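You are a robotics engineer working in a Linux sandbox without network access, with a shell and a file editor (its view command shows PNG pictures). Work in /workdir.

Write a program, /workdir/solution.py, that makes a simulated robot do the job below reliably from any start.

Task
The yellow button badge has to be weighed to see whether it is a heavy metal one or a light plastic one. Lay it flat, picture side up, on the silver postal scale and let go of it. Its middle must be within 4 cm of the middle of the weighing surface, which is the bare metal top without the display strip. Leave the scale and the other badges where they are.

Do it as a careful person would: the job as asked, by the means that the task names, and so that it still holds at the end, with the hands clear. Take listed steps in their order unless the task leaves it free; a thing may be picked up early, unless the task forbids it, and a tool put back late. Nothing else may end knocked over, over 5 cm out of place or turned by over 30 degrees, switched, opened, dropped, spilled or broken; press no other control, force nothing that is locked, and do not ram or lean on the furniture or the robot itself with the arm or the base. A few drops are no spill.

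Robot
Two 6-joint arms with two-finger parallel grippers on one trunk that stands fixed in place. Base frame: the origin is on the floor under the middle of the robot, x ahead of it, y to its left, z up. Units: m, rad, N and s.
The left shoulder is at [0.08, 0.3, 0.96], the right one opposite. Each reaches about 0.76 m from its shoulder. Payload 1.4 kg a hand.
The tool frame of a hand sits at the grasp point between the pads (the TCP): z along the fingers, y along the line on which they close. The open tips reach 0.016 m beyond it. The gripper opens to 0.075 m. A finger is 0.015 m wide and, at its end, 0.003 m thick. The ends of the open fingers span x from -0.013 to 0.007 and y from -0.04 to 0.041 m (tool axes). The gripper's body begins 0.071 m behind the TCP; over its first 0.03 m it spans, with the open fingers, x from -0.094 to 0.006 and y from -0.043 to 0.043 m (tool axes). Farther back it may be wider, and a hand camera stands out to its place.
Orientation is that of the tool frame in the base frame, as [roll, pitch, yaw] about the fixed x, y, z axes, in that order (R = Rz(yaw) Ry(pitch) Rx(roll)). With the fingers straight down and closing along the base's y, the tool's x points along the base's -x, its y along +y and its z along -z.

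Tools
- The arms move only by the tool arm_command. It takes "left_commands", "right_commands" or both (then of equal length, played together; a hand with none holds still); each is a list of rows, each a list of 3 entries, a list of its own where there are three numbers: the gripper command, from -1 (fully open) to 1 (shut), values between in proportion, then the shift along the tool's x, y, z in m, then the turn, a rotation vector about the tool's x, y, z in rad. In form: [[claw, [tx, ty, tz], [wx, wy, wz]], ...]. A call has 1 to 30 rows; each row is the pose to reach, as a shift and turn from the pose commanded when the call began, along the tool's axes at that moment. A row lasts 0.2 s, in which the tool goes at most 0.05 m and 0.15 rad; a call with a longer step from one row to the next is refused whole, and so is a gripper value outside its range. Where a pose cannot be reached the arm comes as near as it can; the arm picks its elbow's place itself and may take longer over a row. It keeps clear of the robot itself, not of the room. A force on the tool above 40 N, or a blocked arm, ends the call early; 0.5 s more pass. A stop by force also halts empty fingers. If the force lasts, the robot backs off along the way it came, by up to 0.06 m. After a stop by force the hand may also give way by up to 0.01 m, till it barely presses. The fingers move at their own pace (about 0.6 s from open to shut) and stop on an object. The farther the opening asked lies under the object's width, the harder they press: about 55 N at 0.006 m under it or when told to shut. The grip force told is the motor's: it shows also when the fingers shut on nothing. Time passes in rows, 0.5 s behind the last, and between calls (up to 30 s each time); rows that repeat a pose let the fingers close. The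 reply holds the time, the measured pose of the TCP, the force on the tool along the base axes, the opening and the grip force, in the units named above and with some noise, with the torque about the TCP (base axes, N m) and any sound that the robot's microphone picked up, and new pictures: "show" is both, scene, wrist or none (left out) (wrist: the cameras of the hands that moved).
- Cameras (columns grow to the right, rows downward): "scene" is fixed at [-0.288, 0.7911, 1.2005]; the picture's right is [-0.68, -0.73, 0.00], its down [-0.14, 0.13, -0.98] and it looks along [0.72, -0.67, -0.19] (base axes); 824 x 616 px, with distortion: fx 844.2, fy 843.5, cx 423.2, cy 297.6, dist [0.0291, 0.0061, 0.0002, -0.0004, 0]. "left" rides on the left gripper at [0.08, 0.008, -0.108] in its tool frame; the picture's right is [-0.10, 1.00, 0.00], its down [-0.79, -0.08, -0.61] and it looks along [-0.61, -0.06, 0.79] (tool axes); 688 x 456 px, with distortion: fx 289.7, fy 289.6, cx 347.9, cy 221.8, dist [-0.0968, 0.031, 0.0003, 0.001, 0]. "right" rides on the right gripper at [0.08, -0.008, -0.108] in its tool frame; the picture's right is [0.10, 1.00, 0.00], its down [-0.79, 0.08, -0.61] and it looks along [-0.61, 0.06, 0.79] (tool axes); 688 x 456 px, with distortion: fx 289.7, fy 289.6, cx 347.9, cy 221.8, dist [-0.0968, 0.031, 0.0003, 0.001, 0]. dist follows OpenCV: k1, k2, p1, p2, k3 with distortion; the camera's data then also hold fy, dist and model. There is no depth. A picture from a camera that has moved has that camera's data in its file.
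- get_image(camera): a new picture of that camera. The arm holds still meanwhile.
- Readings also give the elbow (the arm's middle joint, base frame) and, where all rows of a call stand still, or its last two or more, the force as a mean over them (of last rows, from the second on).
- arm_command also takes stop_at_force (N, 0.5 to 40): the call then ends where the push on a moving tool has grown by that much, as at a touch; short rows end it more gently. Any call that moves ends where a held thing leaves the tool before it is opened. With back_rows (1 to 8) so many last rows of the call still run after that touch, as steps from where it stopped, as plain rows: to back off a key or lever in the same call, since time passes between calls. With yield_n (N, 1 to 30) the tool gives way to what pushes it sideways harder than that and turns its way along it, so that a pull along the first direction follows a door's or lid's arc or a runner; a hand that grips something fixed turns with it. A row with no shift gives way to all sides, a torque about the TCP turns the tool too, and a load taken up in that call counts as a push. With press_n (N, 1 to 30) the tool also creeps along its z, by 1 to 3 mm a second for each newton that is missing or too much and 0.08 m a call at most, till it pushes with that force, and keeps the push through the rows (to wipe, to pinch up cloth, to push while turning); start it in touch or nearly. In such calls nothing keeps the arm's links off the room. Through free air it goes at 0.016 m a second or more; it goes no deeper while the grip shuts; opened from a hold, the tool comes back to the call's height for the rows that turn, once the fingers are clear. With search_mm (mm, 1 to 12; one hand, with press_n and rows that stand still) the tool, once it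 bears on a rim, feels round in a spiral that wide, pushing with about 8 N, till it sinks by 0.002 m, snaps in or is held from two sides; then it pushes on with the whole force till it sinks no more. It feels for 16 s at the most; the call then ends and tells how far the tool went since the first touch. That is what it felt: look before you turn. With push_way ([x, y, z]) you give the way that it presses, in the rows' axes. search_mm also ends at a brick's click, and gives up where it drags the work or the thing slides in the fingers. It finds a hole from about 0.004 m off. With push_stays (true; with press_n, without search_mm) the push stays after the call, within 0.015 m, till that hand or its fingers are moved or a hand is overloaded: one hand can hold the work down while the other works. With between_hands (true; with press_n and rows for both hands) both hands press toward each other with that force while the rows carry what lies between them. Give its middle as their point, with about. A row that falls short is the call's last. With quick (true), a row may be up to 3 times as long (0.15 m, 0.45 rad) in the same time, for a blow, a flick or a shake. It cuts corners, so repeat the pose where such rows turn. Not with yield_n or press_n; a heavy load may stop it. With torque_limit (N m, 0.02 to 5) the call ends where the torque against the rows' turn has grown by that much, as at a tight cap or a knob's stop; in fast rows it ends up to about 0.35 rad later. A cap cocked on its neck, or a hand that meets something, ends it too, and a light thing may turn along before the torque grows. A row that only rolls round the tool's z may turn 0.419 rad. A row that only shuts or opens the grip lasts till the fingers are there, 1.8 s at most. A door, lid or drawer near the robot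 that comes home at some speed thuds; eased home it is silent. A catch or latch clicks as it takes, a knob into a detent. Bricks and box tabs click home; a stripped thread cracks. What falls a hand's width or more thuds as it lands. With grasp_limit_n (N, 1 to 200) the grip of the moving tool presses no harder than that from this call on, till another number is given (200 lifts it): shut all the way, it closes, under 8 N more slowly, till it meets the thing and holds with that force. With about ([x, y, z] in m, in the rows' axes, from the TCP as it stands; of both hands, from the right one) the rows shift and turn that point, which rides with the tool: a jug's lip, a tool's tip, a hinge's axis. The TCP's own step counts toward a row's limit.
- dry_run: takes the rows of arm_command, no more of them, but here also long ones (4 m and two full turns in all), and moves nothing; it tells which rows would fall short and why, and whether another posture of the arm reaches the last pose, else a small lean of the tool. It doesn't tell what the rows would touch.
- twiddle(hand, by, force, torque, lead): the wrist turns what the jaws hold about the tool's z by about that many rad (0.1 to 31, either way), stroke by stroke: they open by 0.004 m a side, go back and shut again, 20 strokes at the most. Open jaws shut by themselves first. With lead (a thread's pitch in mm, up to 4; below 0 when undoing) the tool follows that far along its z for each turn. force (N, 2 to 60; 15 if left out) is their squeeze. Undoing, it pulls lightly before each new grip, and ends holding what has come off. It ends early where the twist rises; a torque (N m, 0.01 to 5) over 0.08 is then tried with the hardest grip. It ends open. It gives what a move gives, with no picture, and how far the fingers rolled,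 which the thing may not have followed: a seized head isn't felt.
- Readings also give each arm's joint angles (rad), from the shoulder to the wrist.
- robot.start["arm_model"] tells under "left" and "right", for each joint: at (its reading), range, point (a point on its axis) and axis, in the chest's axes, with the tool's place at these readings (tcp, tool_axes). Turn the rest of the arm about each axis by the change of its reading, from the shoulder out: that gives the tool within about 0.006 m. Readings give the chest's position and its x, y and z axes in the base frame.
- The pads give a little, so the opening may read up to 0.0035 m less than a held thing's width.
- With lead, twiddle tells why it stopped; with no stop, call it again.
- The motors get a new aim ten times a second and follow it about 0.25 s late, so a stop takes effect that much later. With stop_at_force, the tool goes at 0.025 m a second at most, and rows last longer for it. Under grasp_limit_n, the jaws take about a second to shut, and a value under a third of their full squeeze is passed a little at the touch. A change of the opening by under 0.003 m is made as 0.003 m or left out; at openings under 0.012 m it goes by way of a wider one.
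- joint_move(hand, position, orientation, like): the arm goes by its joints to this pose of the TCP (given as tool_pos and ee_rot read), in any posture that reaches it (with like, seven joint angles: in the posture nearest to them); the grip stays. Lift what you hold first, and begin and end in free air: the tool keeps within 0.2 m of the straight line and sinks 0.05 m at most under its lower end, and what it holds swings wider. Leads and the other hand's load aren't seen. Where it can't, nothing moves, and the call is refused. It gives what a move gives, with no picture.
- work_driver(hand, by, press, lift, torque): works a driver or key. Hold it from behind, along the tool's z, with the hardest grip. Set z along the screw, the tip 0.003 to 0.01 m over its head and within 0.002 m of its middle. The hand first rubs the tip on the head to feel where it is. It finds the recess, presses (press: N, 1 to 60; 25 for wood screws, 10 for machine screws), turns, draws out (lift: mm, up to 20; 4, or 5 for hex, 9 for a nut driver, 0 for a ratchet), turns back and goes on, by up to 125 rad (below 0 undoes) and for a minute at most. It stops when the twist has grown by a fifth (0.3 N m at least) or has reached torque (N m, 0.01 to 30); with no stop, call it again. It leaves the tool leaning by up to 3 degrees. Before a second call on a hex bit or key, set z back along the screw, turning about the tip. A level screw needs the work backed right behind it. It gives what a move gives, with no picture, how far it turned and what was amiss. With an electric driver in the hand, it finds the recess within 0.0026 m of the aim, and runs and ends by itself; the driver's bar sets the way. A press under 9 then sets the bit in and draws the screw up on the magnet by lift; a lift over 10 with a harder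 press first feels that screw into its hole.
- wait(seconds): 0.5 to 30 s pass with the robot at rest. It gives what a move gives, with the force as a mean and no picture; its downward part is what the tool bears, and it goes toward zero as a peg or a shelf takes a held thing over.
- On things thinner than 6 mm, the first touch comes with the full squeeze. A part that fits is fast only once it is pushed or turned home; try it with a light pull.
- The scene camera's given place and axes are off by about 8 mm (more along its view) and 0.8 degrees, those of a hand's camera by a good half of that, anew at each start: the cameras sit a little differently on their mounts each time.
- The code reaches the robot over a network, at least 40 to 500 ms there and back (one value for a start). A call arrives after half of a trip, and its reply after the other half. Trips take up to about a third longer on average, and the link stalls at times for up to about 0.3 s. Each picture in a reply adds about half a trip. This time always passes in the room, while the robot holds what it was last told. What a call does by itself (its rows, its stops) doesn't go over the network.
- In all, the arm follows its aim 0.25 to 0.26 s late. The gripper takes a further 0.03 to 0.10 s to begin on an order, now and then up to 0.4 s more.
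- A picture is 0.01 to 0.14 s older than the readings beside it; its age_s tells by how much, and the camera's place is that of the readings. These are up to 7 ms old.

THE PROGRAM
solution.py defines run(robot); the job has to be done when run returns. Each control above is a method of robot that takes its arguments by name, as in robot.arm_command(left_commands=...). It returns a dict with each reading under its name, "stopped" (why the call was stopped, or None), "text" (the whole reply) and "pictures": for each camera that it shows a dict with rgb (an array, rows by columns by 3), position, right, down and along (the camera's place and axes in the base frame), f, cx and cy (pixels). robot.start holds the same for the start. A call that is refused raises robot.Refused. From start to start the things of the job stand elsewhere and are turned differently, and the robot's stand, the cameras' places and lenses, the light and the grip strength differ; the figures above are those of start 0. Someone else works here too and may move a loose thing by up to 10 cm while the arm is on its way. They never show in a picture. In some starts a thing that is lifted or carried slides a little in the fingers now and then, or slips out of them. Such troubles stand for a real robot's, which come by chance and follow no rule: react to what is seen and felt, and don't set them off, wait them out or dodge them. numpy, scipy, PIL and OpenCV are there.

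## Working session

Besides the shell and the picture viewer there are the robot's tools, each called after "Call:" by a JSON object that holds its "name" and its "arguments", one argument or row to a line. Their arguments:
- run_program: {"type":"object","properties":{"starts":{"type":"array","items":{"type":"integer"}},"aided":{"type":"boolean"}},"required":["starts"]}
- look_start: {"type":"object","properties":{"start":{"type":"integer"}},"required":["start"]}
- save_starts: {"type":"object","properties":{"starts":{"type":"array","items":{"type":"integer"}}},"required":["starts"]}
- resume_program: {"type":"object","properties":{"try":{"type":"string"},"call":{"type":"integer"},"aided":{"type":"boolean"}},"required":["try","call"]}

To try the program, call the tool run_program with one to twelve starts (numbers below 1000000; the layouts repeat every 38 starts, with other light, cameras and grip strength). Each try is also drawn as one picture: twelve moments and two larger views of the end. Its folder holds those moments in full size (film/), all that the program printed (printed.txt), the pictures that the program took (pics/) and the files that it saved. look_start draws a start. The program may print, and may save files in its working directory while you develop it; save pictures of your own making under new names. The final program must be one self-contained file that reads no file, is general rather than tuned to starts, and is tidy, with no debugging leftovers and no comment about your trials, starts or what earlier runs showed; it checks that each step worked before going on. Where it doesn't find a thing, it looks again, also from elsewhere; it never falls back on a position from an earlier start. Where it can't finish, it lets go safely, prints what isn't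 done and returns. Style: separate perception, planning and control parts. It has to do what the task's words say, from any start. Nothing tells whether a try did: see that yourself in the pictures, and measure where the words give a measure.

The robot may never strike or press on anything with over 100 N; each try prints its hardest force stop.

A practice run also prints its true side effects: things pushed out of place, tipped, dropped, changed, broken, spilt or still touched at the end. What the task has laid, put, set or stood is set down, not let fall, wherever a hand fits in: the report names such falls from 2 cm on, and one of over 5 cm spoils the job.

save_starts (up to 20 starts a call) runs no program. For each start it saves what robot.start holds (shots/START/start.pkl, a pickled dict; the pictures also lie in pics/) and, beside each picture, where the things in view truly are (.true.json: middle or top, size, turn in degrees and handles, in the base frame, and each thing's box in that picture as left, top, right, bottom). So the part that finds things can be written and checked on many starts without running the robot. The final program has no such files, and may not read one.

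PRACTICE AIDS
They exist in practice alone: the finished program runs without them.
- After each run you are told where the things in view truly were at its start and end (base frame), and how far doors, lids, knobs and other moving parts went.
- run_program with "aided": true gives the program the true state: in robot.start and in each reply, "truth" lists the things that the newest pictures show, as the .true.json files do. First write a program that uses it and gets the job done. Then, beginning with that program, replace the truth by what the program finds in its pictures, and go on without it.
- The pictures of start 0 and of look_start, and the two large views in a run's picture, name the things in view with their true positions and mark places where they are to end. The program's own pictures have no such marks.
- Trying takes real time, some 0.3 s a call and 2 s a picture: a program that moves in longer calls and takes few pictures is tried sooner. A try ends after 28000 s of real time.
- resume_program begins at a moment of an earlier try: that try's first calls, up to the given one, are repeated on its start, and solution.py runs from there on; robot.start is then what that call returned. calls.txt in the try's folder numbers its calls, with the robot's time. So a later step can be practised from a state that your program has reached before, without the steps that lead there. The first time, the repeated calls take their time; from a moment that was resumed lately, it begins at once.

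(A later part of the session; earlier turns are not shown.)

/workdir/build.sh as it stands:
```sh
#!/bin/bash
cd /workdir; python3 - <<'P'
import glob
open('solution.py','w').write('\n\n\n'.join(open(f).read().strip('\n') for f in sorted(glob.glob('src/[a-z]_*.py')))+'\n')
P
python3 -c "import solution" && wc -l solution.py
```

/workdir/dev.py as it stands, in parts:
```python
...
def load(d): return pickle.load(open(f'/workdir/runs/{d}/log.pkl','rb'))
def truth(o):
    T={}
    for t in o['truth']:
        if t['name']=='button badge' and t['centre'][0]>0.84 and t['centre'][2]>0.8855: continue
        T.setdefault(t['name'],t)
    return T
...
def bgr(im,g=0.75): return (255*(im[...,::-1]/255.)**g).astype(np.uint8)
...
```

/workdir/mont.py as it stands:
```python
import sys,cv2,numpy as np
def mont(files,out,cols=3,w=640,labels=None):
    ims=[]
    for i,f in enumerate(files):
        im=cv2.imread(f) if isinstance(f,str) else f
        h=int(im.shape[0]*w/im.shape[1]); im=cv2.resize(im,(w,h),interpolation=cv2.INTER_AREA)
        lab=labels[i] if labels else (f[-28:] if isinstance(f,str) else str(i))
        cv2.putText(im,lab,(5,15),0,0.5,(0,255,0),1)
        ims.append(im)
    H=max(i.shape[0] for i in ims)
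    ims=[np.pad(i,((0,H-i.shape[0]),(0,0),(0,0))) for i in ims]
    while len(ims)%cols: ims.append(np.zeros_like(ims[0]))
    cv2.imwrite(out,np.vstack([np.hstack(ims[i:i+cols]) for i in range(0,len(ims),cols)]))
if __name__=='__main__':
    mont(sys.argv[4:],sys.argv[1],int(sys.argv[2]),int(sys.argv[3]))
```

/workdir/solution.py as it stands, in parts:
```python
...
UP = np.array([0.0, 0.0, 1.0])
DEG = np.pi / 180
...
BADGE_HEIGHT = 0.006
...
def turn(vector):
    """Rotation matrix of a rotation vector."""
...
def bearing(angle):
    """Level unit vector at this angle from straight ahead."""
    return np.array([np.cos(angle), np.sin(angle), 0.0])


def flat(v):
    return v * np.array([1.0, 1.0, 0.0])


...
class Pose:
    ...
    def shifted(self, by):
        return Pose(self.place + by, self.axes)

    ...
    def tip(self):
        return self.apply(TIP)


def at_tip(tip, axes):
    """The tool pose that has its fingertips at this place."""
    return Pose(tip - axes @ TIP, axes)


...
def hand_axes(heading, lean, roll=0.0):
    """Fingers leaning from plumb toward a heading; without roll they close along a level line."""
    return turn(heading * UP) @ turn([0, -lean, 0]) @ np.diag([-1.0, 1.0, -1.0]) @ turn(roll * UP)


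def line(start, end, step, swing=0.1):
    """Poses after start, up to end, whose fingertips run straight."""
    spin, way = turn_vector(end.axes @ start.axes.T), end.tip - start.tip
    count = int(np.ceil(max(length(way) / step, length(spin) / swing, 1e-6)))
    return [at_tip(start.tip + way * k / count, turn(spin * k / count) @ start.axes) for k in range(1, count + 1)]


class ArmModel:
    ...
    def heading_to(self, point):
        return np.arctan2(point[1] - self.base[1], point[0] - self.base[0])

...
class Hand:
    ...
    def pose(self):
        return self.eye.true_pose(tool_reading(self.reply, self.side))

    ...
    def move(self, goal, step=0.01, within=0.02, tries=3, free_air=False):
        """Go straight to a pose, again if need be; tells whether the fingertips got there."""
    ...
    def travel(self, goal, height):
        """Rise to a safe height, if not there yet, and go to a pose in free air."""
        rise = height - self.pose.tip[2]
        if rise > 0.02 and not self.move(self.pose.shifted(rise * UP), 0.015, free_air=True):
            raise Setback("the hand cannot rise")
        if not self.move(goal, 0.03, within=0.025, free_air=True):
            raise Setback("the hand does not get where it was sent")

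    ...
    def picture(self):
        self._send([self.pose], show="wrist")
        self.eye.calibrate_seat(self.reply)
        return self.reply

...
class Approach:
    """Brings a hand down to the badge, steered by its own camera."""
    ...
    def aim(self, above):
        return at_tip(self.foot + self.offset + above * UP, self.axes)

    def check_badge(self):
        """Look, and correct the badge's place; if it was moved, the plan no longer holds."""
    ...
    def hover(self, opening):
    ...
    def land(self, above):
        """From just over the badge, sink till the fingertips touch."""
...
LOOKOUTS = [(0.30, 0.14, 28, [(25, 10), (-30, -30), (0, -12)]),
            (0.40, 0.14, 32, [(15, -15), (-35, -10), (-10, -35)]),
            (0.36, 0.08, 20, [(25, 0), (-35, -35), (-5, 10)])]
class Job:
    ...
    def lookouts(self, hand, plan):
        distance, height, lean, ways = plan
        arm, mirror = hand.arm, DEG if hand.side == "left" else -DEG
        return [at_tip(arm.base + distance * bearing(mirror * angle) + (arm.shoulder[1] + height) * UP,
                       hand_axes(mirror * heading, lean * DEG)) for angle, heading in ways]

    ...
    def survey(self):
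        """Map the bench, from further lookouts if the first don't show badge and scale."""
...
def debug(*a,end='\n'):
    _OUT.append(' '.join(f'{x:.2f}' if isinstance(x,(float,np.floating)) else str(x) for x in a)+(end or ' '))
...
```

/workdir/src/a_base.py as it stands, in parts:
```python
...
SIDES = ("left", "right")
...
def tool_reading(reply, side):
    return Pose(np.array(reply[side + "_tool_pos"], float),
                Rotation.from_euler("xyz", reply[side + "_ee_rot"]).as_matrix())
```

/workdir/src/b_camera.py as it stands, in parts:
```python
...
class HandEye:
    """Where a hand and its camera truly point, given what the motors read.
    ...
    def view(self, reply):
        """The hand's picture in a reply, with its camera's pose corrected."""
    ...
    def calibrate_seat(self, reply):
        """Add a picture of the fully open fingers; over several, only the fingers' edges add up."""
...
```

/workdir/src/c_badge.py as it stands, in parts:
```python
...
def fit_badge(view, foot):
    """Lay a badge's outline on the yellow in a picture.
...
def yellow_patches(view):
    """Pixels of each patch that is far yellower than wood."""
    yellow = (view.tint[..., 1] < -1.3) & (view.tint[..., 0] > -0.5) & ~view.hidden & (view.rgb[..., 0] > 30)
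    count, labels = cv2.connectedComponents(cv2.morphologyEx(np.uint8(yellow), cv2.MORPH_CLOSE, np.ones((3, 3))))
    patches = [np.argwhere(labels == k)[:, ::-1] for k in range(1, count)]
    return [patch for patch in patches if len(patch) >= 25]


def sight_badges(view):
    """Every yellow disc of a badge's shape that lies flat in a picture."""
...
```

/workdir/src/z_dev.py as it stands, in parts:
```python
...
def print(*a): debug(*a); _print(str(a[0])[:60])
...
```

Call:
{"name": "run_program", "arguments": {
  "starts": [19,27,1],
  "aided": true
}}

```text
start 19: the program ran to its end; ended at 100 s after 56 calls; force stops 0; side effects: none; picture: runs/006_start19/film.png
truly, at the start (base frame, m): button badge middle [0.481, 0.309, 0.883], turned 80.0 degrees; postal scale pan top [0.552, 0.087, 0.898], turned 90.0 degrees; badge blank middle [0.55, 0.48, 0.883], turned 0.0 degrees; badge blank middle [0.55, 0.425, 0.883], turned 50.0 degrees; band shirt middle [0.771, -0.425, 0.885], its own corners [[0.653, -0.285, 0.882], [0.882, -0.284, 0.882], [0.723, -0.371, 0.883], [0.818, -0.371, 0.885]], 33% lying open; badge blank middle [0.55, 0.37, 0.883], turned 100.0 degrees; open disc mailer middle [0.59, -0.67, 0.888], turned -90.0 degrees; postal scale middle [0.57, 0.087, 0.889], turned 90.0 degrees; rubber stamp middle [0.62, 0.407, 0.919], turned -90.0 degrees
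truly, at the end (base frame, m): button badge middle [0.555, 0.091, 0.901], turned 55.0 degrees; postal scale pan top [0.552, 0.087, 0.898], turned 90.0 degrees; badge blank middle [0.55, 0.37, 0.883], turned 100.0 degrees; badge blank middle [0.55, 0.425, 0.883], turned 50.0 degrees; badge blank middle [0.55, 0.48, 0.883], turned 0.0 degrees; rubber stamp middle [0.62, 0.407, 0.919], turned -90.0 degrees; postal scale middle [0.57, 0.087, 0.889], turned 90.0 degrees; postal scale tare button middle [0.656, 0.142, 0.899], slid to -0.0 (shut 0.0, open 0.002)
truly, parts that move: postal scale tare button slides from 0 (shut) to 2 (open) mm: -0 at the start, -0 to -0 on the way, -0 at the end; badge press lever turns from -62 (shut) to 0 (open) degrees: -62 at the start, -62 to -62 on the way, -62 at the end
Done: the yellow badge lies on the scale.

start 27: the program ran to its end; ended at 620 s after 318 calls; force stops 0; side effects: none; picture: runs/006_start27/film.png
truly, at the start (base frame, m): button badge middle [0.737, 0.185, 0.883], turned 132.0 degrees; postal scale pan top [0.602, -0.032, 0.898], turned 90.0 degrees; badge blank middle [0.6, 0.32, 0.883], turned 100.0 degrees; badge blank middle [0.6, 0.375, 0.883], turned 50.0 degrees; badge blank middle [0.6, 0.43, 0.883], turned 0.0 degrees; rubber stamp middle [0.67, 0.288, 0.919], turned -90.0 degrees; postal scale middle [0.62, -0.032, 0.889], turned 90.0 degrees; postal scale tare button middle [0.706, 0.023, 0.899], slid to -0.0 (shut 0.0, open 0.002)
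truly, at the end (base frame, m): button badge middle [0.738, 0.185, 0.883], turned 131.0 degrees; postal scale pan top [0.602, -0.032, 0.898], turned 90.0 degrees; rubber stamp middle [0.67, 0.288, 0.919], turned -90.0 degrees; postal scale tare button middle [0.706, 0.023, 0.899], slid to -0.0 (shut 0.0, open 0.002); badge blank middle [0.6, 0.32, 0.883], turned 100.0 degrees; badge blank middle [0.6, 0.375, 0.883], turned 50.0 degrees; postal scale middle [0.62, -0.032, 0.889], turned 90.0 degrees; button badge middle [0.906, 0.307, 0.887], turned 150.0 degrees; badge blank middle [0.6, 0.43, 0.883], turned 0.0 degrees; button badge middle [0.906, 0.35, 0.887], turned 100.0 degrees; button badge middle [0.947, 0.307, 0.887], turned 40.0 degrees; badge tub middle [0.94, 0.35, 0.895], turned -90.0 degrees; button badge middle [0.947, 0.35, 0.887], turned -10.0 degrees; button badge middle [0.988, 0.35, 0.887], turned -120.0 degrees; index card middle [0.983, -0.03, 0.881], turned 0.0 degrees; button badge middle [0.988, 0.393, 0.887], turned -170.0 degrees
truly, parts that move: postal scale tare button slides from 0 (shut) to 2 (open) mm: -0 at the start, -0 to -0 on the way, -0 at the end
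Looking again: the badge is not where it was
Not done: the yellow badge could not be brought onto the pan

start 1: the program ran to its end; ended at 113 s after 59 calls; force stops 0; side effects: none; picture: runs/006_start1/film.png
truly, at the start (base frame, m): button badge middle [0.497, 0.185, 0.883], turned -44.0 degrees; postal scale pan top [0.552, -0.119, 0.898], turned 90.0 degrees; rubber stamp middle [0.62, 0.201, 0.919], turned -90.0 degrees; postal scale middle [0.57, -0.119, 0.889], turned 90.0 degrees; postal scale tare button middle [0.656, -0.064, 0.899], slid to -0.0 (shut 0.0, open 0.002); band shirt middle [0.771, -0.475, 0.885], its own corners [[0.653, -0.335, 0.882], [0.882, -0.334, 0.882], [0.723, -0.421, 0.883], [0.818, -0.421, 0.885]], 33% lying open
truly, at the end (base frame, m): button badge middle [0.554, -0.121, 0.901], turned -70.0 degrees; postal scale pan top [0.552, -0.119, 0.898], turned 90.0 degrees; badge blank middle [0.55, 0.32, 0.883], turned 100.0 degrees; badge blank middle [0.55, 0.375, 0.883], turned 50.0 degrees; badge blank middle [0.55, 0.43, 0.883], turned 0.0 degrees; rubber stamp middle [0.62, 0.201, 0.919], turned -90.0 degrees; postal scale middle [0.57, -0.119, 0.889], turned 90.0 degrees; postal scale tare button middle [0.656, -0.064, 0.899], slid to -0.0 (shut 0.0, open 0.002)
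truly, parts that move: postal scale tare button slides from 0 (shut) to 2 (open) mm: -0 at the start, -0 to -0 on the way, -0 at the end
Done: the yellow badge lies on the scale.
```

```bash
cd /workdir
cat runs/006_start19/dbg.txt runs/006_start1/dbg.txt; head -40 runs/006_start27/dbg.txt
```

```text
#6 #8 #10 #12 #14 #16 scale 0.88
stamp [0.6 0.6] 1.00

badge [484.4 309.7 875.2] pan [554.   88.  893.2]
CARRY left 1.79 (0.484,0.310) r0.425 aside 0 lean 30 roll 0 spare 125 -> (0.554,0.088) r0.538 aside 0 lean 30 roll 0 spare 41 corners 2
#18 sight [-0.6 -1.7  2.1] miss 0.15
#23 sight [-1.6 -2.1  2.9] miss 0.28
#25 sight [-1.5 -2.   2.6] miss 0.37
before touch [0.1 0.9 9.2]
touch -0.16 [-1.2, 0.7, 4.9]
#28 sight [-1.5 -1.8  2.4] miss 0.69
off [-0.3 -0.2  0. ]
width 36.10
leg 7 leg 1 leg 1 leg 0 leg 0 leg 0 touch 1.92 [6.0, -3.2, 4.1]
#46 #48 #50 #52 #54 #56 scale 0.87
stamp [0.6] 1.00

badge [557.7  89.9 893.2] pan [554.   88.  893.2]
Done: the yellow badge lies on the scale.
#6 #8 #10 #12 #14 #16 scale 0.86
stamp [0.7] 1.00

badge [497.8 186.6 877.2] pan [ 550.  -116.   895.2]
CARRY left 1.42 (0.498,0.187) r0.452 aside 0 lean 48 roll 0 spare 182 -> (0.550,-0.116) r0.643 aside 0 lean 48 roll 0 spare 19 corners 2
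#18 sight [-0.6 -1.  -0.7] miss 0.06
#23 sight [ 1.3 -1.5 -2.4] miss 0.11
#25 sight [ 1.7 -1.6 -2.7] miss 0.06
before touch [-0.2 -0.3  9.1]
touch -1.21 [-1.1, 0.6, 5.5]
#28 sight [ 3.2 -2.6 -3.7] miss 1.03
off [ 1.3 -0.3  0. ]
width 36.90
leg 0 leg 1 leg -1 leg 0 leg 3 leg 0 leg 0 touch 3.99 [3.5, -3.3, 4.0]
#49 #51 #53 #55 #57 #59 scale 0.88
stamp [0.7] 1.00

badge [ 555.6 -120.1  895.2] pan [ 550.  -120.   895.2]
Done: the yellow badge lies on the scale.
#6 #8 #10 #12 #14 #16 scale 0.85
stamp [0.5] 0.80

badge [734.8 187.  884.3] pan [598.  -28.  902.3]
DRAG left 1.84 (0.735,0.187) r0.684 aside -0 lean 51 roll 35 spare 17 way [-54.8  -7.    0. ]
#18 sight [ 7.1 -9.8  2.3] miss 0.18
#22 sight [ 5.8 -9.6  4.3] miss 0.62
#24 sight [ 5.3 -9.3  5.3] miss 0.74
before touch [-1.4  0.2 12.8]
touch 1.12 [12.5, -2.6, 3.8]
#37 #39 #41 #43 #45 #47 scale 0.85
stamp [0.4 0.2] 0.66

badge [736.6 186.5 884.3] pan [598.  -32.  902.3]
DRAG left 1.81 (0.737,0.187) r0.686 aside 0 lean 54 roll 35 spare 26 way [-56.6  -6.5   0. ]
#49 sight [ 5.  -8.7  2.6] miss 0.20
#53 sight [ 3.7 -8.9  4.5] miss 0.75
#57 sight [ 2.1 -8.   6.4] miss 0.97
before touch [ 0.   0.5 10.5]
touch 0.34 [4.8, -1.6, 3.2]
#70 #72 #74 #76 #78 #80 scale 0.86
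stamp [0.4 0.2] 0.52

badge [735.2 186.3 884.3] pan [598.  -32.  902.3]
DRAG left 1.70 (0.735,0.186) r0.685 aside 20 lean 57 roll 55 spare 16 way [-55.2  -6.3   0. ]
#82 sight [ 3.1 -8.4  4.8] miss 0.34
#86 sight [ 2.6 -6.8  5.9] miss 0.88
#90 Looking again: the badge is not where it was
#96 #98 #100 #102 #104 #106 scale 0.85
stamp [0.5] 0.76

badge [735.1 186.2 884.3] pan [598.  -32.  902.3]
DRAG left 1.84 (0.735,0.186) r0.685 aside -0 lean 51 roll 35 spare 17 way [-55.1  -6.2   0. ]
#108 sight [ 6.8 -9.4  1.9] miss 0.14
#113 sight [ 5.2 -9.1  4.3] miss 0.70
#115 sight [ 5.1 -8.6  4.9] miss 0.76
before touch [ 2.5 -0.8  4.2]
touch 1.28 [7.4, -2.1, 2.8]
#128 #130 #132 #134 #136 #138 scale 0.84
stamp [0.6 0.3] 0.99
```

```bash
cd /workdir && cat >> dev.py <<'E'
def calls(run,lo,hi):
    L=load(run)
    for i in range(lo,min(hi,len(L))):
        o=L[i]; k=o['args']; h='left' if 'left_commands' in k else 'right'; p=tool_reading(o,h); rows=k[h+'_commands']
        print(i,h[0],f"t{o['time']:.1f} n{len(rows)} c{rows[-1][0]:.1f} d",1e3*tool_reading(L[i-1],h).axes@rows[-1][1],'tip',1e3*p.tip,'F',o[h+'_force'],'w',o[h+'_grip_width'],*[f'{a}={k[a]}' for a in k if a in('press_n','show')],(o['stopped'] or '')[:60],*[l[:150] for l in o['text'].split('\n') if not l.startswith(('left_','right_','time','chest','picture','Picture')) and 'joints allow' not in l and l and 'truth' not in l and '.png' not in l])
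    return L
def pics(run,idx,out='tmp/a.png',cols=3,w=600,crop=None):
    L=load(run); ims=[]
    for i in idx:
        for c,p in L[i]['pictures'].items():
            im=bgr(p['rgb']); im=im if crop is None else im[crop[1]:crop[3],crop[0]:crop[2]]; ims.append(im[::-1,::-1].copy())
    mont(ims,out,cols,w,labels=[str(i) for i in idx]*3)
E
python3 -c "
from dev import *
np.set_printoptions(precision=1)
calls('006_start27',22,31); calls('006_start27',57,64); pics('006_start27',[18,22,24,57,86,90])"
```

```text
22 l t47.2 n1 c1.0 d [0. 0. 0.] tip [743.2 178.2 939.7] F [-4.3, 1.6, -0.5] w 0.0 show=wrist 
23 l t49.3 n7 c1.0 d [ -1.   -0.3 -27.7] tip [741.9 178.3 912.1] F [1.7, 0.5, 0.1] w 0.0 
24 l t50.1 n1 c1.0 d [0. 0. 0.] tip [741.8 178.1 911.9] F [0.6, 0.1, 0.4] w 0.0 show=wrist 
25 l t51.9 n5 c1.0 d [-1.1  0.3 -9.6] tip [743.  177.8 900.2] F [8.7, -1.8, 2.4] w 0.0 
26 l t53.0 n3 c1.0 d [-2.3  0.6  2. ] tip [740.3 178.1 899.8] F [0.0, 0.2, -0.2] w 0.0 
27 l t54.0 n2 c1.0 d [0.3 0.3 2.4] tip [739.3 178.8 900. ] F [-3.5, 0.3, -1.3] w 0.0 
28 l t55.0 n2 c1.0 d [ 1.2 -0.4  2.1] tip [739.2 178.6 909. ] F [-7.1, 1.7, -0.9] w 0.0 
29 l t57.6 n10 c1.0 d [0. 0. 0.] tip [749.9 175.7 899.3] F [12.5, -2.6, 3.8] w 0.0 press_n=2.0 
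30 l t60.2 n10 c1.0 d [-54.8  -7.    0. ] tip [708.5 170.  892.7] F [8.7, -1.6, 2.3] w 0.0 press_n=3.0 
57 l t114.4 n1 c1.0 d [0. 0. 0.] tip [738.9 178.2 906.6] F [0.3, 0.5, -2.9] w 0.0 show=wrist 
58 l t115.8 n3 c1.0 d [ 0.2  1.1 -3.3] tip [739.8 179.  909. ] F [8.2, -2.6, 0.3] w 0.0 
59 l t116.9 n3 c1.0 d [-0.5  0.2 -5.5] tip [739.8 178.7 906.9] F [8.6, -2.1, 0.8] w 0.0 
60 l t118.1 n3 c1.0 d [-0.5  0.5 -3.4] tip [738.8 179.1 907.7] F [-5.1, 1.1, -2.0] w 0.0 
61 l t119.3 n3 c1.0 d [ 0.4  0.1 -4.3] tip [739.2 179.8 907.8] F [-5.4, 1.5, -0.7] w 0.0 
62 l t121.9 n10 c1.0 d [0. 0. 0.] tip [747.2 178.6 899.7] F [4.8, -1.6, 3.2] w 0.0 press_n=2.0 
63 l t124.5 n10 c1.0 d [-56.6  -6.5   0. ] tip [705.9 168.6 892.8] F [8.9, -2.9, 3.7] w 0.0 press_n=3.0 
```

View /workdir/tmp/a.png

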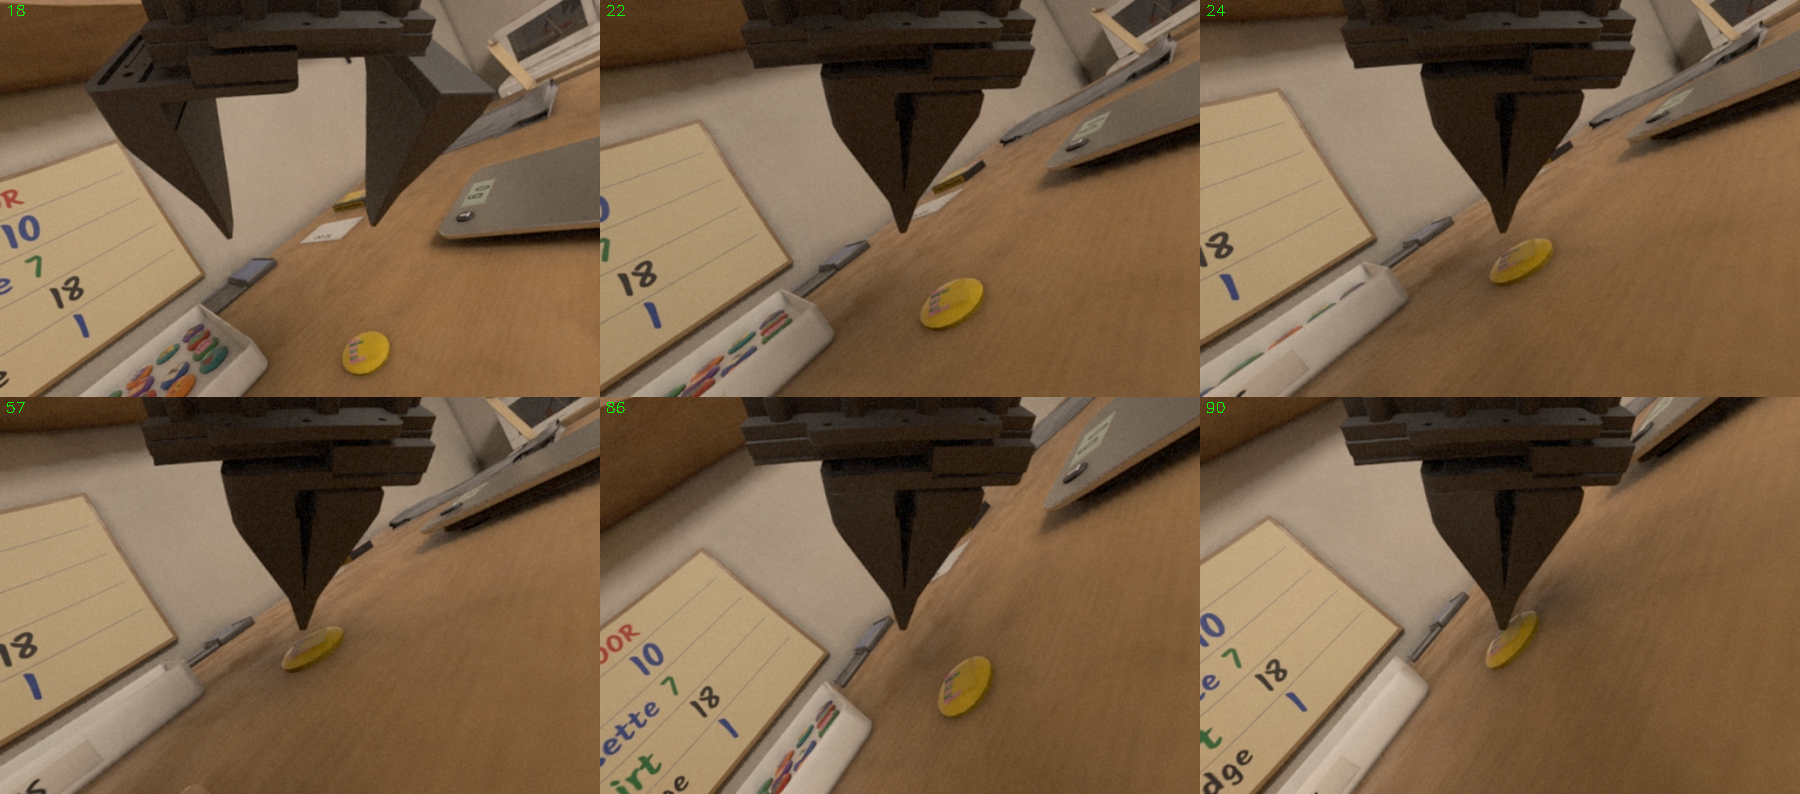

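```bash
cd /workdir && python3 -c "
from dev import *
np.set_printoptions(precision=3)
for run,idx in (('006_start27',[25,26,27,28,29,30,61,62]),('006_start1',[25,26,27,28,29])):
  L=load(run)
  for i in idx: print(i,np.array(L[i]['left_joint angles']),1e3*tool_reading(L[i],'left').tip,np.arccos(-tool_reading(L[i],'left').axes[2,2])/DEG)
"
cat > exp4.py <<'E'

def _truth(o): return np.array([t for t in o['truth'] if t['name']=='button badge' and t['centre'][0]<0.82][0]['centre'])
def _run(robot):
    job=Job(robot); bench=job.survey(); hand=job.hands['left']; b0=_truth(hand.reply); off=bench.badge-b0
    for name,lean,roll,opening,ahead,out in [('top',45,0,0,0,-1),('top',30,0,0.012,0,1),('top',50,15,0,0,-1),('top',50,55,0,0,1),('top',45,0,0,0,1),('hook',60,55,0,0.026,-1),('hook',50,0,0.012,0.022,-1)]:
        hand.travel(job.lookouts(hand,LOOKOUTS[0])[-1],job.safe_height); b=_truth(hand.picture()); bench.badge=b+off
        rad=hand.arm.heading_to(b)
        press=at_tip(bench.badge+BADGE_HEIGHT*UP+ahead*bearing(rad),hand_axes(rad,lean*DEG,roll*DEG))
        try:
            ap=Approach(hand,bench,press); ap.hover(opening); ap.land(0.007)
            debug('at',1e3*(hand.pose.tip-ap.foot))
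            way=out*0.025*bearing(rad)
            hand.press(3.0,line(hand.pose,hand.pose.shifted(way),0.003))
            debug('end',1e3*(hand.pose.tip-ap.foot)); hand.picture()
        except Setback as e: debug(str(e))
        hand.travel(job.lookouts(hand,LOOKOUTS[0])[-1],job.safe_height)
        debug('RESULT',name,lean,roll,opening,out,1e3*(_truth(hand.picture())-b))
E
./build.sh; cat exp4.py >> solution.py
```

```text
25 [ 0.246  1.187  0.     0.522  0.51   1.67  -0.63 ] [742.958 177.844 900.231] 53.08760190907587
26 [ 0.244  1.162  0.     0.569  0.49   1.663 -0.63 ] [740.333 178.058 899.793] 52.93565168160479
27 [ 0.244  1.161  0.     0.567  0.499  1.663 -0.63 ] [739.343 178.767 900.029] 52.54341867401048
28 [ 0.244  1.161  0.     0.536  0.527  1.663 -0.63 ] [739.207 178.59  908.981] 52.832069612154065
29 [ 0.244  1.145  0.     0.649  0.368  1.663 -0.63 ] [749.892 175.667 899.346] 56.33906827637671
30 [ 0.274  0.871  0.     1.248 -0.026  1.686 -0.621] [708.453 169.956 892.667] 60.36500473324149
61 [ 0.243  1.058  0.     0.782  0.328  1.663 -0.634] [739.224 179.813 907.8  ] 56.00139358485873
62 [ 0.243  1.063  0.     0.841  0.213  1.663 -0.635] [747.231 178.581 899.695] 58.8656332507196
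25 [0.267 0.209 0.    2.056 0.07  1.616 0.044] [496.746 186.851 894.078] 46.180407943490486
26 [0.271 0.237 0.    2.07  0.026 1.621 0.051] [498.975 185.141 883.392] 46.295343260108616
27 [ 0.271  0.253  0.     2.087 -0.009  1.621  0.051] [499.49  185.038 875.098] 46.35263833275141
28 [ 0.271  0.253  0.     2.087 -0.009  1.621  0.051] [499.49  185.038 875.198] 46.35263833275141
29 [ 0.271  0.253  0.     2.1   -0.038  1.623  0.056] [501.589 184.364 875.236] 47.50013950152563
1192 solution.py
```

Call:
{"name": "run_program", "arguments": {
  "starts": [6],
  "aided": true
}}

```text
start 6: the program ran to its end; ended at 248 s after 145 calls; force stops 0; side effects: none; picture: runs/007_start6/film.png
truly, at the start (base frame, m): button badge middle [0.644, 0.178, 0.883], turned 167.0 degrees; postal scale pan top [0.707, -0.1, 0.898], turned 90.0 degrees; badge blank middle [0.55, 0.37, 0.883], turned 100.0 degrees; badge blank middle [0.55, 0.425, 0.883], turned 50.0 degrees; badge blank middle [0.55, 0.48, 0.883], turned 0.0 degrees; postal scale middle [0.725, -0.1, 0.889], turned 90.0 degrees; rubber stamp middle [0.775, 0.22, 0.919], turned -90.0 degrees; band shirt middle [0.771, -0.425, 0.885], its own corners [[0.653, -0.285, 0.882], [0.882, -0.284, 0.882], [0.723, -0.371, 0.883], [0.818, -0.371, 0.885]], 33% lying open; open disc mailer middle [0.59, -0.67, 0.888], turned -90.0 degrees
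truly, at the end (base frame, m): button badge middle [0.667, 0.174, 0.883], turned 167.0 degrees; postal scale pan top [0.707, -0.1, 0.898], turned 90.0 degrees; badge blank middle [0.55, 0.37, 0.883], turned 100.0 degrees; badge blank middle [0.55, 0.425, 0.883], turned 50.0 degrees; badge blank middle [0.55, 0.48, 0.883], turned 0.0 degrees
truly, parts that move: postal scale tare button slides from 0 (shut) to 2 (open) mm: -0 at the start, -0 to -0 on the way, -0 at the end
```

```bash
cd /workdir && grep -v sight runs/007_start6/dbg.txt
```

```text
#6 #8 #10 #12 #14 #16 scale 0.70
stamp [0.5 0.3] 0.99
before touch [ 0.1 -0.8  8.7]
touch 0.31 [-1.7, 0.7, 2.4]
at [ 6.7 -2.2  8.3]
end [ 3.9 -1.8  7.8]
#34 #38 RESULT top 45 0 0 -1 [0. 0. 0.]
[short#52] [short#53] [short#54] [short#55] before touch [-4.5  0.8  4.9]
touch -0.57 [7.5, -1.7, 3.9]
at [-2.3  0.   7.4]
[short#57] end [ 3.6 -1.   8.4]
#58 #61 RESULT top 30 0 0.01 1 [12. -2.  0.]
before touch [-0.7  1.7  5.8]
touch 1.73 [-0.6, 0.2, 3.0]
at [ 6.5 -1.6  9.7]
end [ 2.  -1.3  9.1]
#78 #82 RESULT top 50 15 0 -1 [0. 0. 0.]
before touch [-0.7 -0.   7.6]
touch 4.81 [-2.6, 0.6, 4.2]
at [ 8.3 -2.2 12.8]
end [36.6 -9.3 12.7]
#97 #101 RESULT top 50 55 0 1 [27. -7.  0.]
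before touch [-0.1 -0.2  8.6]
touch 0.96 [6.6, -2.0, 3.8]
at [12.6 -2.9  9. ]
end [29.9 -6.7  1.1]
#117 #121 RESULT top 45 0 0 1 [ 1. -1.  0.]
before touch [-0.   0.1  7.7]
touch -2.13 [-3.1, 0.8, 2.8]
at [27.7 -6.3  5.9]
end [20.5 -5.4  7.1]
#135 #139 RESULT hook 60 55 0 -1 [-17.   6.   0.]
#141 #143 the badge is not where it was
#145 RESULT hook 50 0 0.01 -1 [0. 0. 0.]
```

```bash
cd /workdir && grep -E "DRAG|Looking" runs/006_start27/dbg.txt | cut -c38-75
cat > exp4.py <<'E'

def _truth(o): return np.array([t for t in o['truth'] if t['name']=='button badge' and t['centre'][0]<0.82][0]['centre'])
def _run(robot):
    job=Job(robot); bench=job.survey(); hand=job.hands['left']; b0=_truth(hand.reply); off=bench.badge-b0
    for name,lean,roll,opening,ahead,sink in [('top',60,55,0,0,.002),('top',50,0,0,0,.002),('top',55,35,0,0,.002),('top',60,-55,0,0,.002),('hook',60,55,0,0.027,0.001)]:
        hand.travel(job.lookouts(hand,LOOKOUTS[0])[-1],job.safe_height); b=_truth(hand.picture()); bench.badge=b+off
        rad=hand.arm.heading_to(b); R=turn(-rad*UP)
        press=at_tip(bench.badge+BADGE_HEIGHT*UP+ahead*bearing(rad),hand_axes(rad,lean*DEG,roll*DEG))
        try:
            ap=Approach(hand,bench,press); ap.hover(opening); ap.land=None
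            hand.move(ap.aim(0.02),0.005,within=0.004); ap.check_badge()
            def show(t): debug(t,1e3*R@(hand.pose.tip-ap.foot),round(np.arccos(-hand.pose.axes[2,2])/DEG,1),hand.reply['left_force'][2],end='')
            stall=0
            for i in range(14):
                z=hand.pose.tip[2]
                hand.move(at_tip(flat(ap.aim(0).tip)+(z-0.003)*UP,ap.axes),tries=1); show('d')
                stall=stall+1 if z-hand.pose.tip[2]<0.0008 and z<ap.foot[2]+0.014 else 0
                if stall==2: break
            debug()
            st=hand.pose.tip
            for i in range(1,7):
                hand.move(at_tip(st-min(i,5)*0.007*bearing(rad)-sink*UP,ap.axes),0.004,tries=1); show('p')
            debug(); hand.picture()
        except Setback as e: debug(str(e))
        hand.travel(job.lookouts(hand,LOOKOUTS[0])[-1],job.safe_height)
        debug('RESULT',name,lean,roll,1e3*R@(_truth(hand.picture())-b))
E
./build.sh; cat exp4.py >> solution.py
```

```text
side -0 lean 51 roll 35 spare 17 way [
side 0 lean 54 roll 35 spare 26 way [-
side 20 lean 57 roll 55 spare 16 way [
here it was
side -0 lean 51 roll 35 spare 17 way [
side -0 lean 54 roll 35 spare 27 way [
side 0 lean 51 roll 35 spare 16 way [-
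side 0 lean 51 roll 35 spare 15 way [-
side 0 lean 51 roll 35 spare 17 way [-
side -0 lean 54 roll 35 spare 25 way [
side 0 lean 54 roll 35 spare 26 way [-
1192 solution.py
```

Call:
{"name": "run_program", "arguments": {
  "starts": [27],
  "aided": true
}}

```text
start 27: the program ran to its end; ended at 205 s after 143 calls; force stops 0; side effects: post stamp tipped; badge blank was pushed out of place; post stamp was pushed out of place; picture: runs/008_start27/film.png
truly, at the start (base frame, m): button badge middle [0.737, 0.185, 0.883], turned 132.0 degrees; postal scale pan top [0.602, -0.032, 0.898], turned 90.0 degrees; badge blank middle [0.6, 0.32, 0.883], turned 100.0 degrees; badge blank middle [0.6, 0.375, 0.883], turned 50.0 degrees; badge blank middle [0.6, 0.43, 0.883], turned 0.0 degrees; rubber stamp middle [0.67, 0.288, 0.919], turned -90.0 degrees; postal scale middle [0.62, -0.032, 0.889], turned 90.0 degrees; postal scale tare button middle [0.706, 0.023, 0.899], slid to -0.0 (shut 0.0, open 0.002)
truly, at the end (base frame, m): button badge middle [0.735, 0.185, 0.883], turned 132.0 degrees; postal scale pan top [0.602, -0.032, 0.898], turned 90.0 degrees; rubber stamp middle [0.57, 0.298, 0.896], turned -79.0 degrees; badge blank middle [0.568, 0.34, 0.883], turned -102.0 degrees; badge blank middle [0.6, 0.375, 0.883], turned 50.0 degrees; badge blank middle [0.6, 0.43, 0.883], turned 0.0 degrees; postal scale middle [0.62, -0.032, 0.889], turned 90.0 degrees
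truly, parts that move: postal scale tare button slides from 0 (shut) to 2 (open) mm: -0 at the start, -0 to -0 on the way, -0 at the end
```

```bash
cd /workdir && grep -v sight runs/008_start27/dbg.txt | tr -s ' '
```

```text
#6 #8 #10 #12 #14 #16 scale 0.85
stamp [0.6] 0.99
d [-0.4 -0.2 22.2] 60.00 2.60 d [-0.4 -0.2 18.7] 60.10 2.10 d [-0.5 -0.2 12.8] 59.70 1.10 d [ 1. 1. 12.4] 60.20 1.40 d [ 1.1 0.1 11.7] 60.50 1.00 
p [ 0.9 -0.1 11.9] 62.00 1.50 p [-11.3 0.5 11.7] 60.50 -0.20 p [-20.7 1. 11.2] 59.90 0.10 p [-27.8 0.4 5.3] 59.20 1.60 p [-35.8 0.3 5.4] 59.40 -0.40 p [-36.2 0.2 5.5] 59.40 -0.60 
#38 #41 RESULT top 60 55 [-2. -0.3 0. ]
#43 #45 the badge is not where it was
#47 RESULT top 50 0 [0. 0. 0.]
d [ 1.2 -0.4 10.5] 54.80 1.80 d [ 0.6 -0.4 10.3] 55.20 1.00 d [ 2.2 -0. 10.3] 55.90 0.50 
p [-2.5 1.3 9.9] 55.60 -0.60 p [-12.7 0.8 9.6] 55.10 0.30 p [-18.1 0.4 9.3] 54.60 1.40 p [-27.6 0.3 3.8] 54.60 0.50 p [-34.1 -0.1 3.8] 54.30 -0.10 p [-34.8 0.1 4.2] 54.40 -0.30 
#70 #73 RESULT top 55 35 [1. 0.2 0. ]
d [-0.4 0.2 22.6] 59.90 2.10 d [ 0.3 -0.1 19.4] 60.20 1.30 d [-0. -0.7 14.6] 60.10 0.90 d [ 0.4 -0.1 14.5] 60.30 1.60 d [ 1.1 -0.7 14.4] 60.50 3.40 d [ 1. 0.2 14.1] 60.70 2.20 d [ 1. 0. 13.9] 60.70 1.50 d [ 0.8 0.2 13.6] 60.40 1.80 d [ 0. 0.2 12.7] 60.00 2.00 d [ 0.2 -0.2 12.4] 60.00 4.10 d [ 1.3 0.3 12.5] 60.30 4.10 
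p [ 1.8 -0.5 14.3] 62.40 3.20 p [-13.3 -1.4 10.4] 59.90 3.30 p [-20. -1.8 10.8] 59.70 3.70 p [-30.2 -2.4 2.1] 58.70 2.10 p [-34.3 -0.3 2.8] 59.00 0.40 p [-37. 1.3 3.3] 58.70 -0.20 
#102 #106 RESULT top 60 -55 [0. 0. 0.]
d [27.8 -0.5 24.6] 60.20 -0.30 d [28. -0.4 24.2] 60.30 -0.20 d [26.4 -0.1 18.2] 60.00 -1.30 d [26.5 -0.1 18.3] 60.00 -0.80 d [27.1 -0.1 19.1] 60.30 -0.30 d [27.8 0.4 21.3] 60.40 -0.70 d [27.4 1.2 22.2] 60.50 -1.10 d [28.1 0.2 22.5] 60.60 0.80 d [27.3 0.2 20.9] 60.20 0.40 d [27.2 -0.5 19.9] 60.10 1.20 d [26.3 0.1 15.2] 59.60 1.40 d [27. -0.3 14.8] 59.90 2.90 d [27.2 -0.7 12.7] 60.00 2.50 d [28.1 1. 13. ] 60.50 2.90 
p [25.8 0.9 14.3] 61.50 2.30 p [14.8 1.4 11.2] 60.30 1.60 p [ 6.2 1.2 10.1] 59.20 1.30 p [ 0.4 1.1 11.3] 59.90 1.70 p [-7.3 1.4 10.7] 59.60 1.10 p [-7.5 1.1 11.4] 60.00 1.70 
#139 #143 RESULT hook 60 55 [-1. -0.2 0. ]
```

```bash
cd /workdir
cat >> dev.py <<'E'
def replay(run,upto=None):
    """views with the eye state as in the run"""
    L=load(run); eye={h:HandEye(h,L[0]) for h in SIDES}; V={}; pend=[]
    I=[i for i in range(1,len(L)) if 'show' in L[i]['args'] and (upto is None or i<=upto)]
    for n,i in enumerate(I):
        h='left' if 'left_commands' in L[i]['args'] else 'right'
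        eye[h].calibrate_seat(L[i]); pend.append((h,i))
        if n<6 and n%3!=2: continue
        for h,j in pend: V[j]=eye[h].view(L[j]); V[j].reply=L[j]; V[j].side=h
        pend=[]
    return L,V,eye
E
python3 - <<'E'
from dev import *
ims=[]
for run,i in (('008_start27',45),('007_start6',143),('006_start27',90)):
    L,V,eye=replay(run,i); v=V[i]
    b=np.array(truth(v.reply)['button badge']['centre'])-[0,0,.003]
    print(run,[(s.foot-b)*1e3 for s in sight_badges(v)],[len(p) for p in yellow_patches(v)],fit_badge(v,b))
    im=bgr(v.rgb); im[v.hidden]//=2; ims.append(im[::-1,::-1].copy())
mont(ims,'tmp/a.png',3,640)
E
```

```text
008_start27 [array([  32.61, -118.7 ,   79.02])] [1123, 266] (array([0.73, 0.18, 0.88]), 0.0)
007_start6 [array([ 489.32,  -60.28, -398.82])] [936, 177, 181] (array([0.67, 0.17, 0.88]), 0.0)
006_start27 [] [1530] (array([0.74, 0.18, 0.89]), np.float64(0.5))
```

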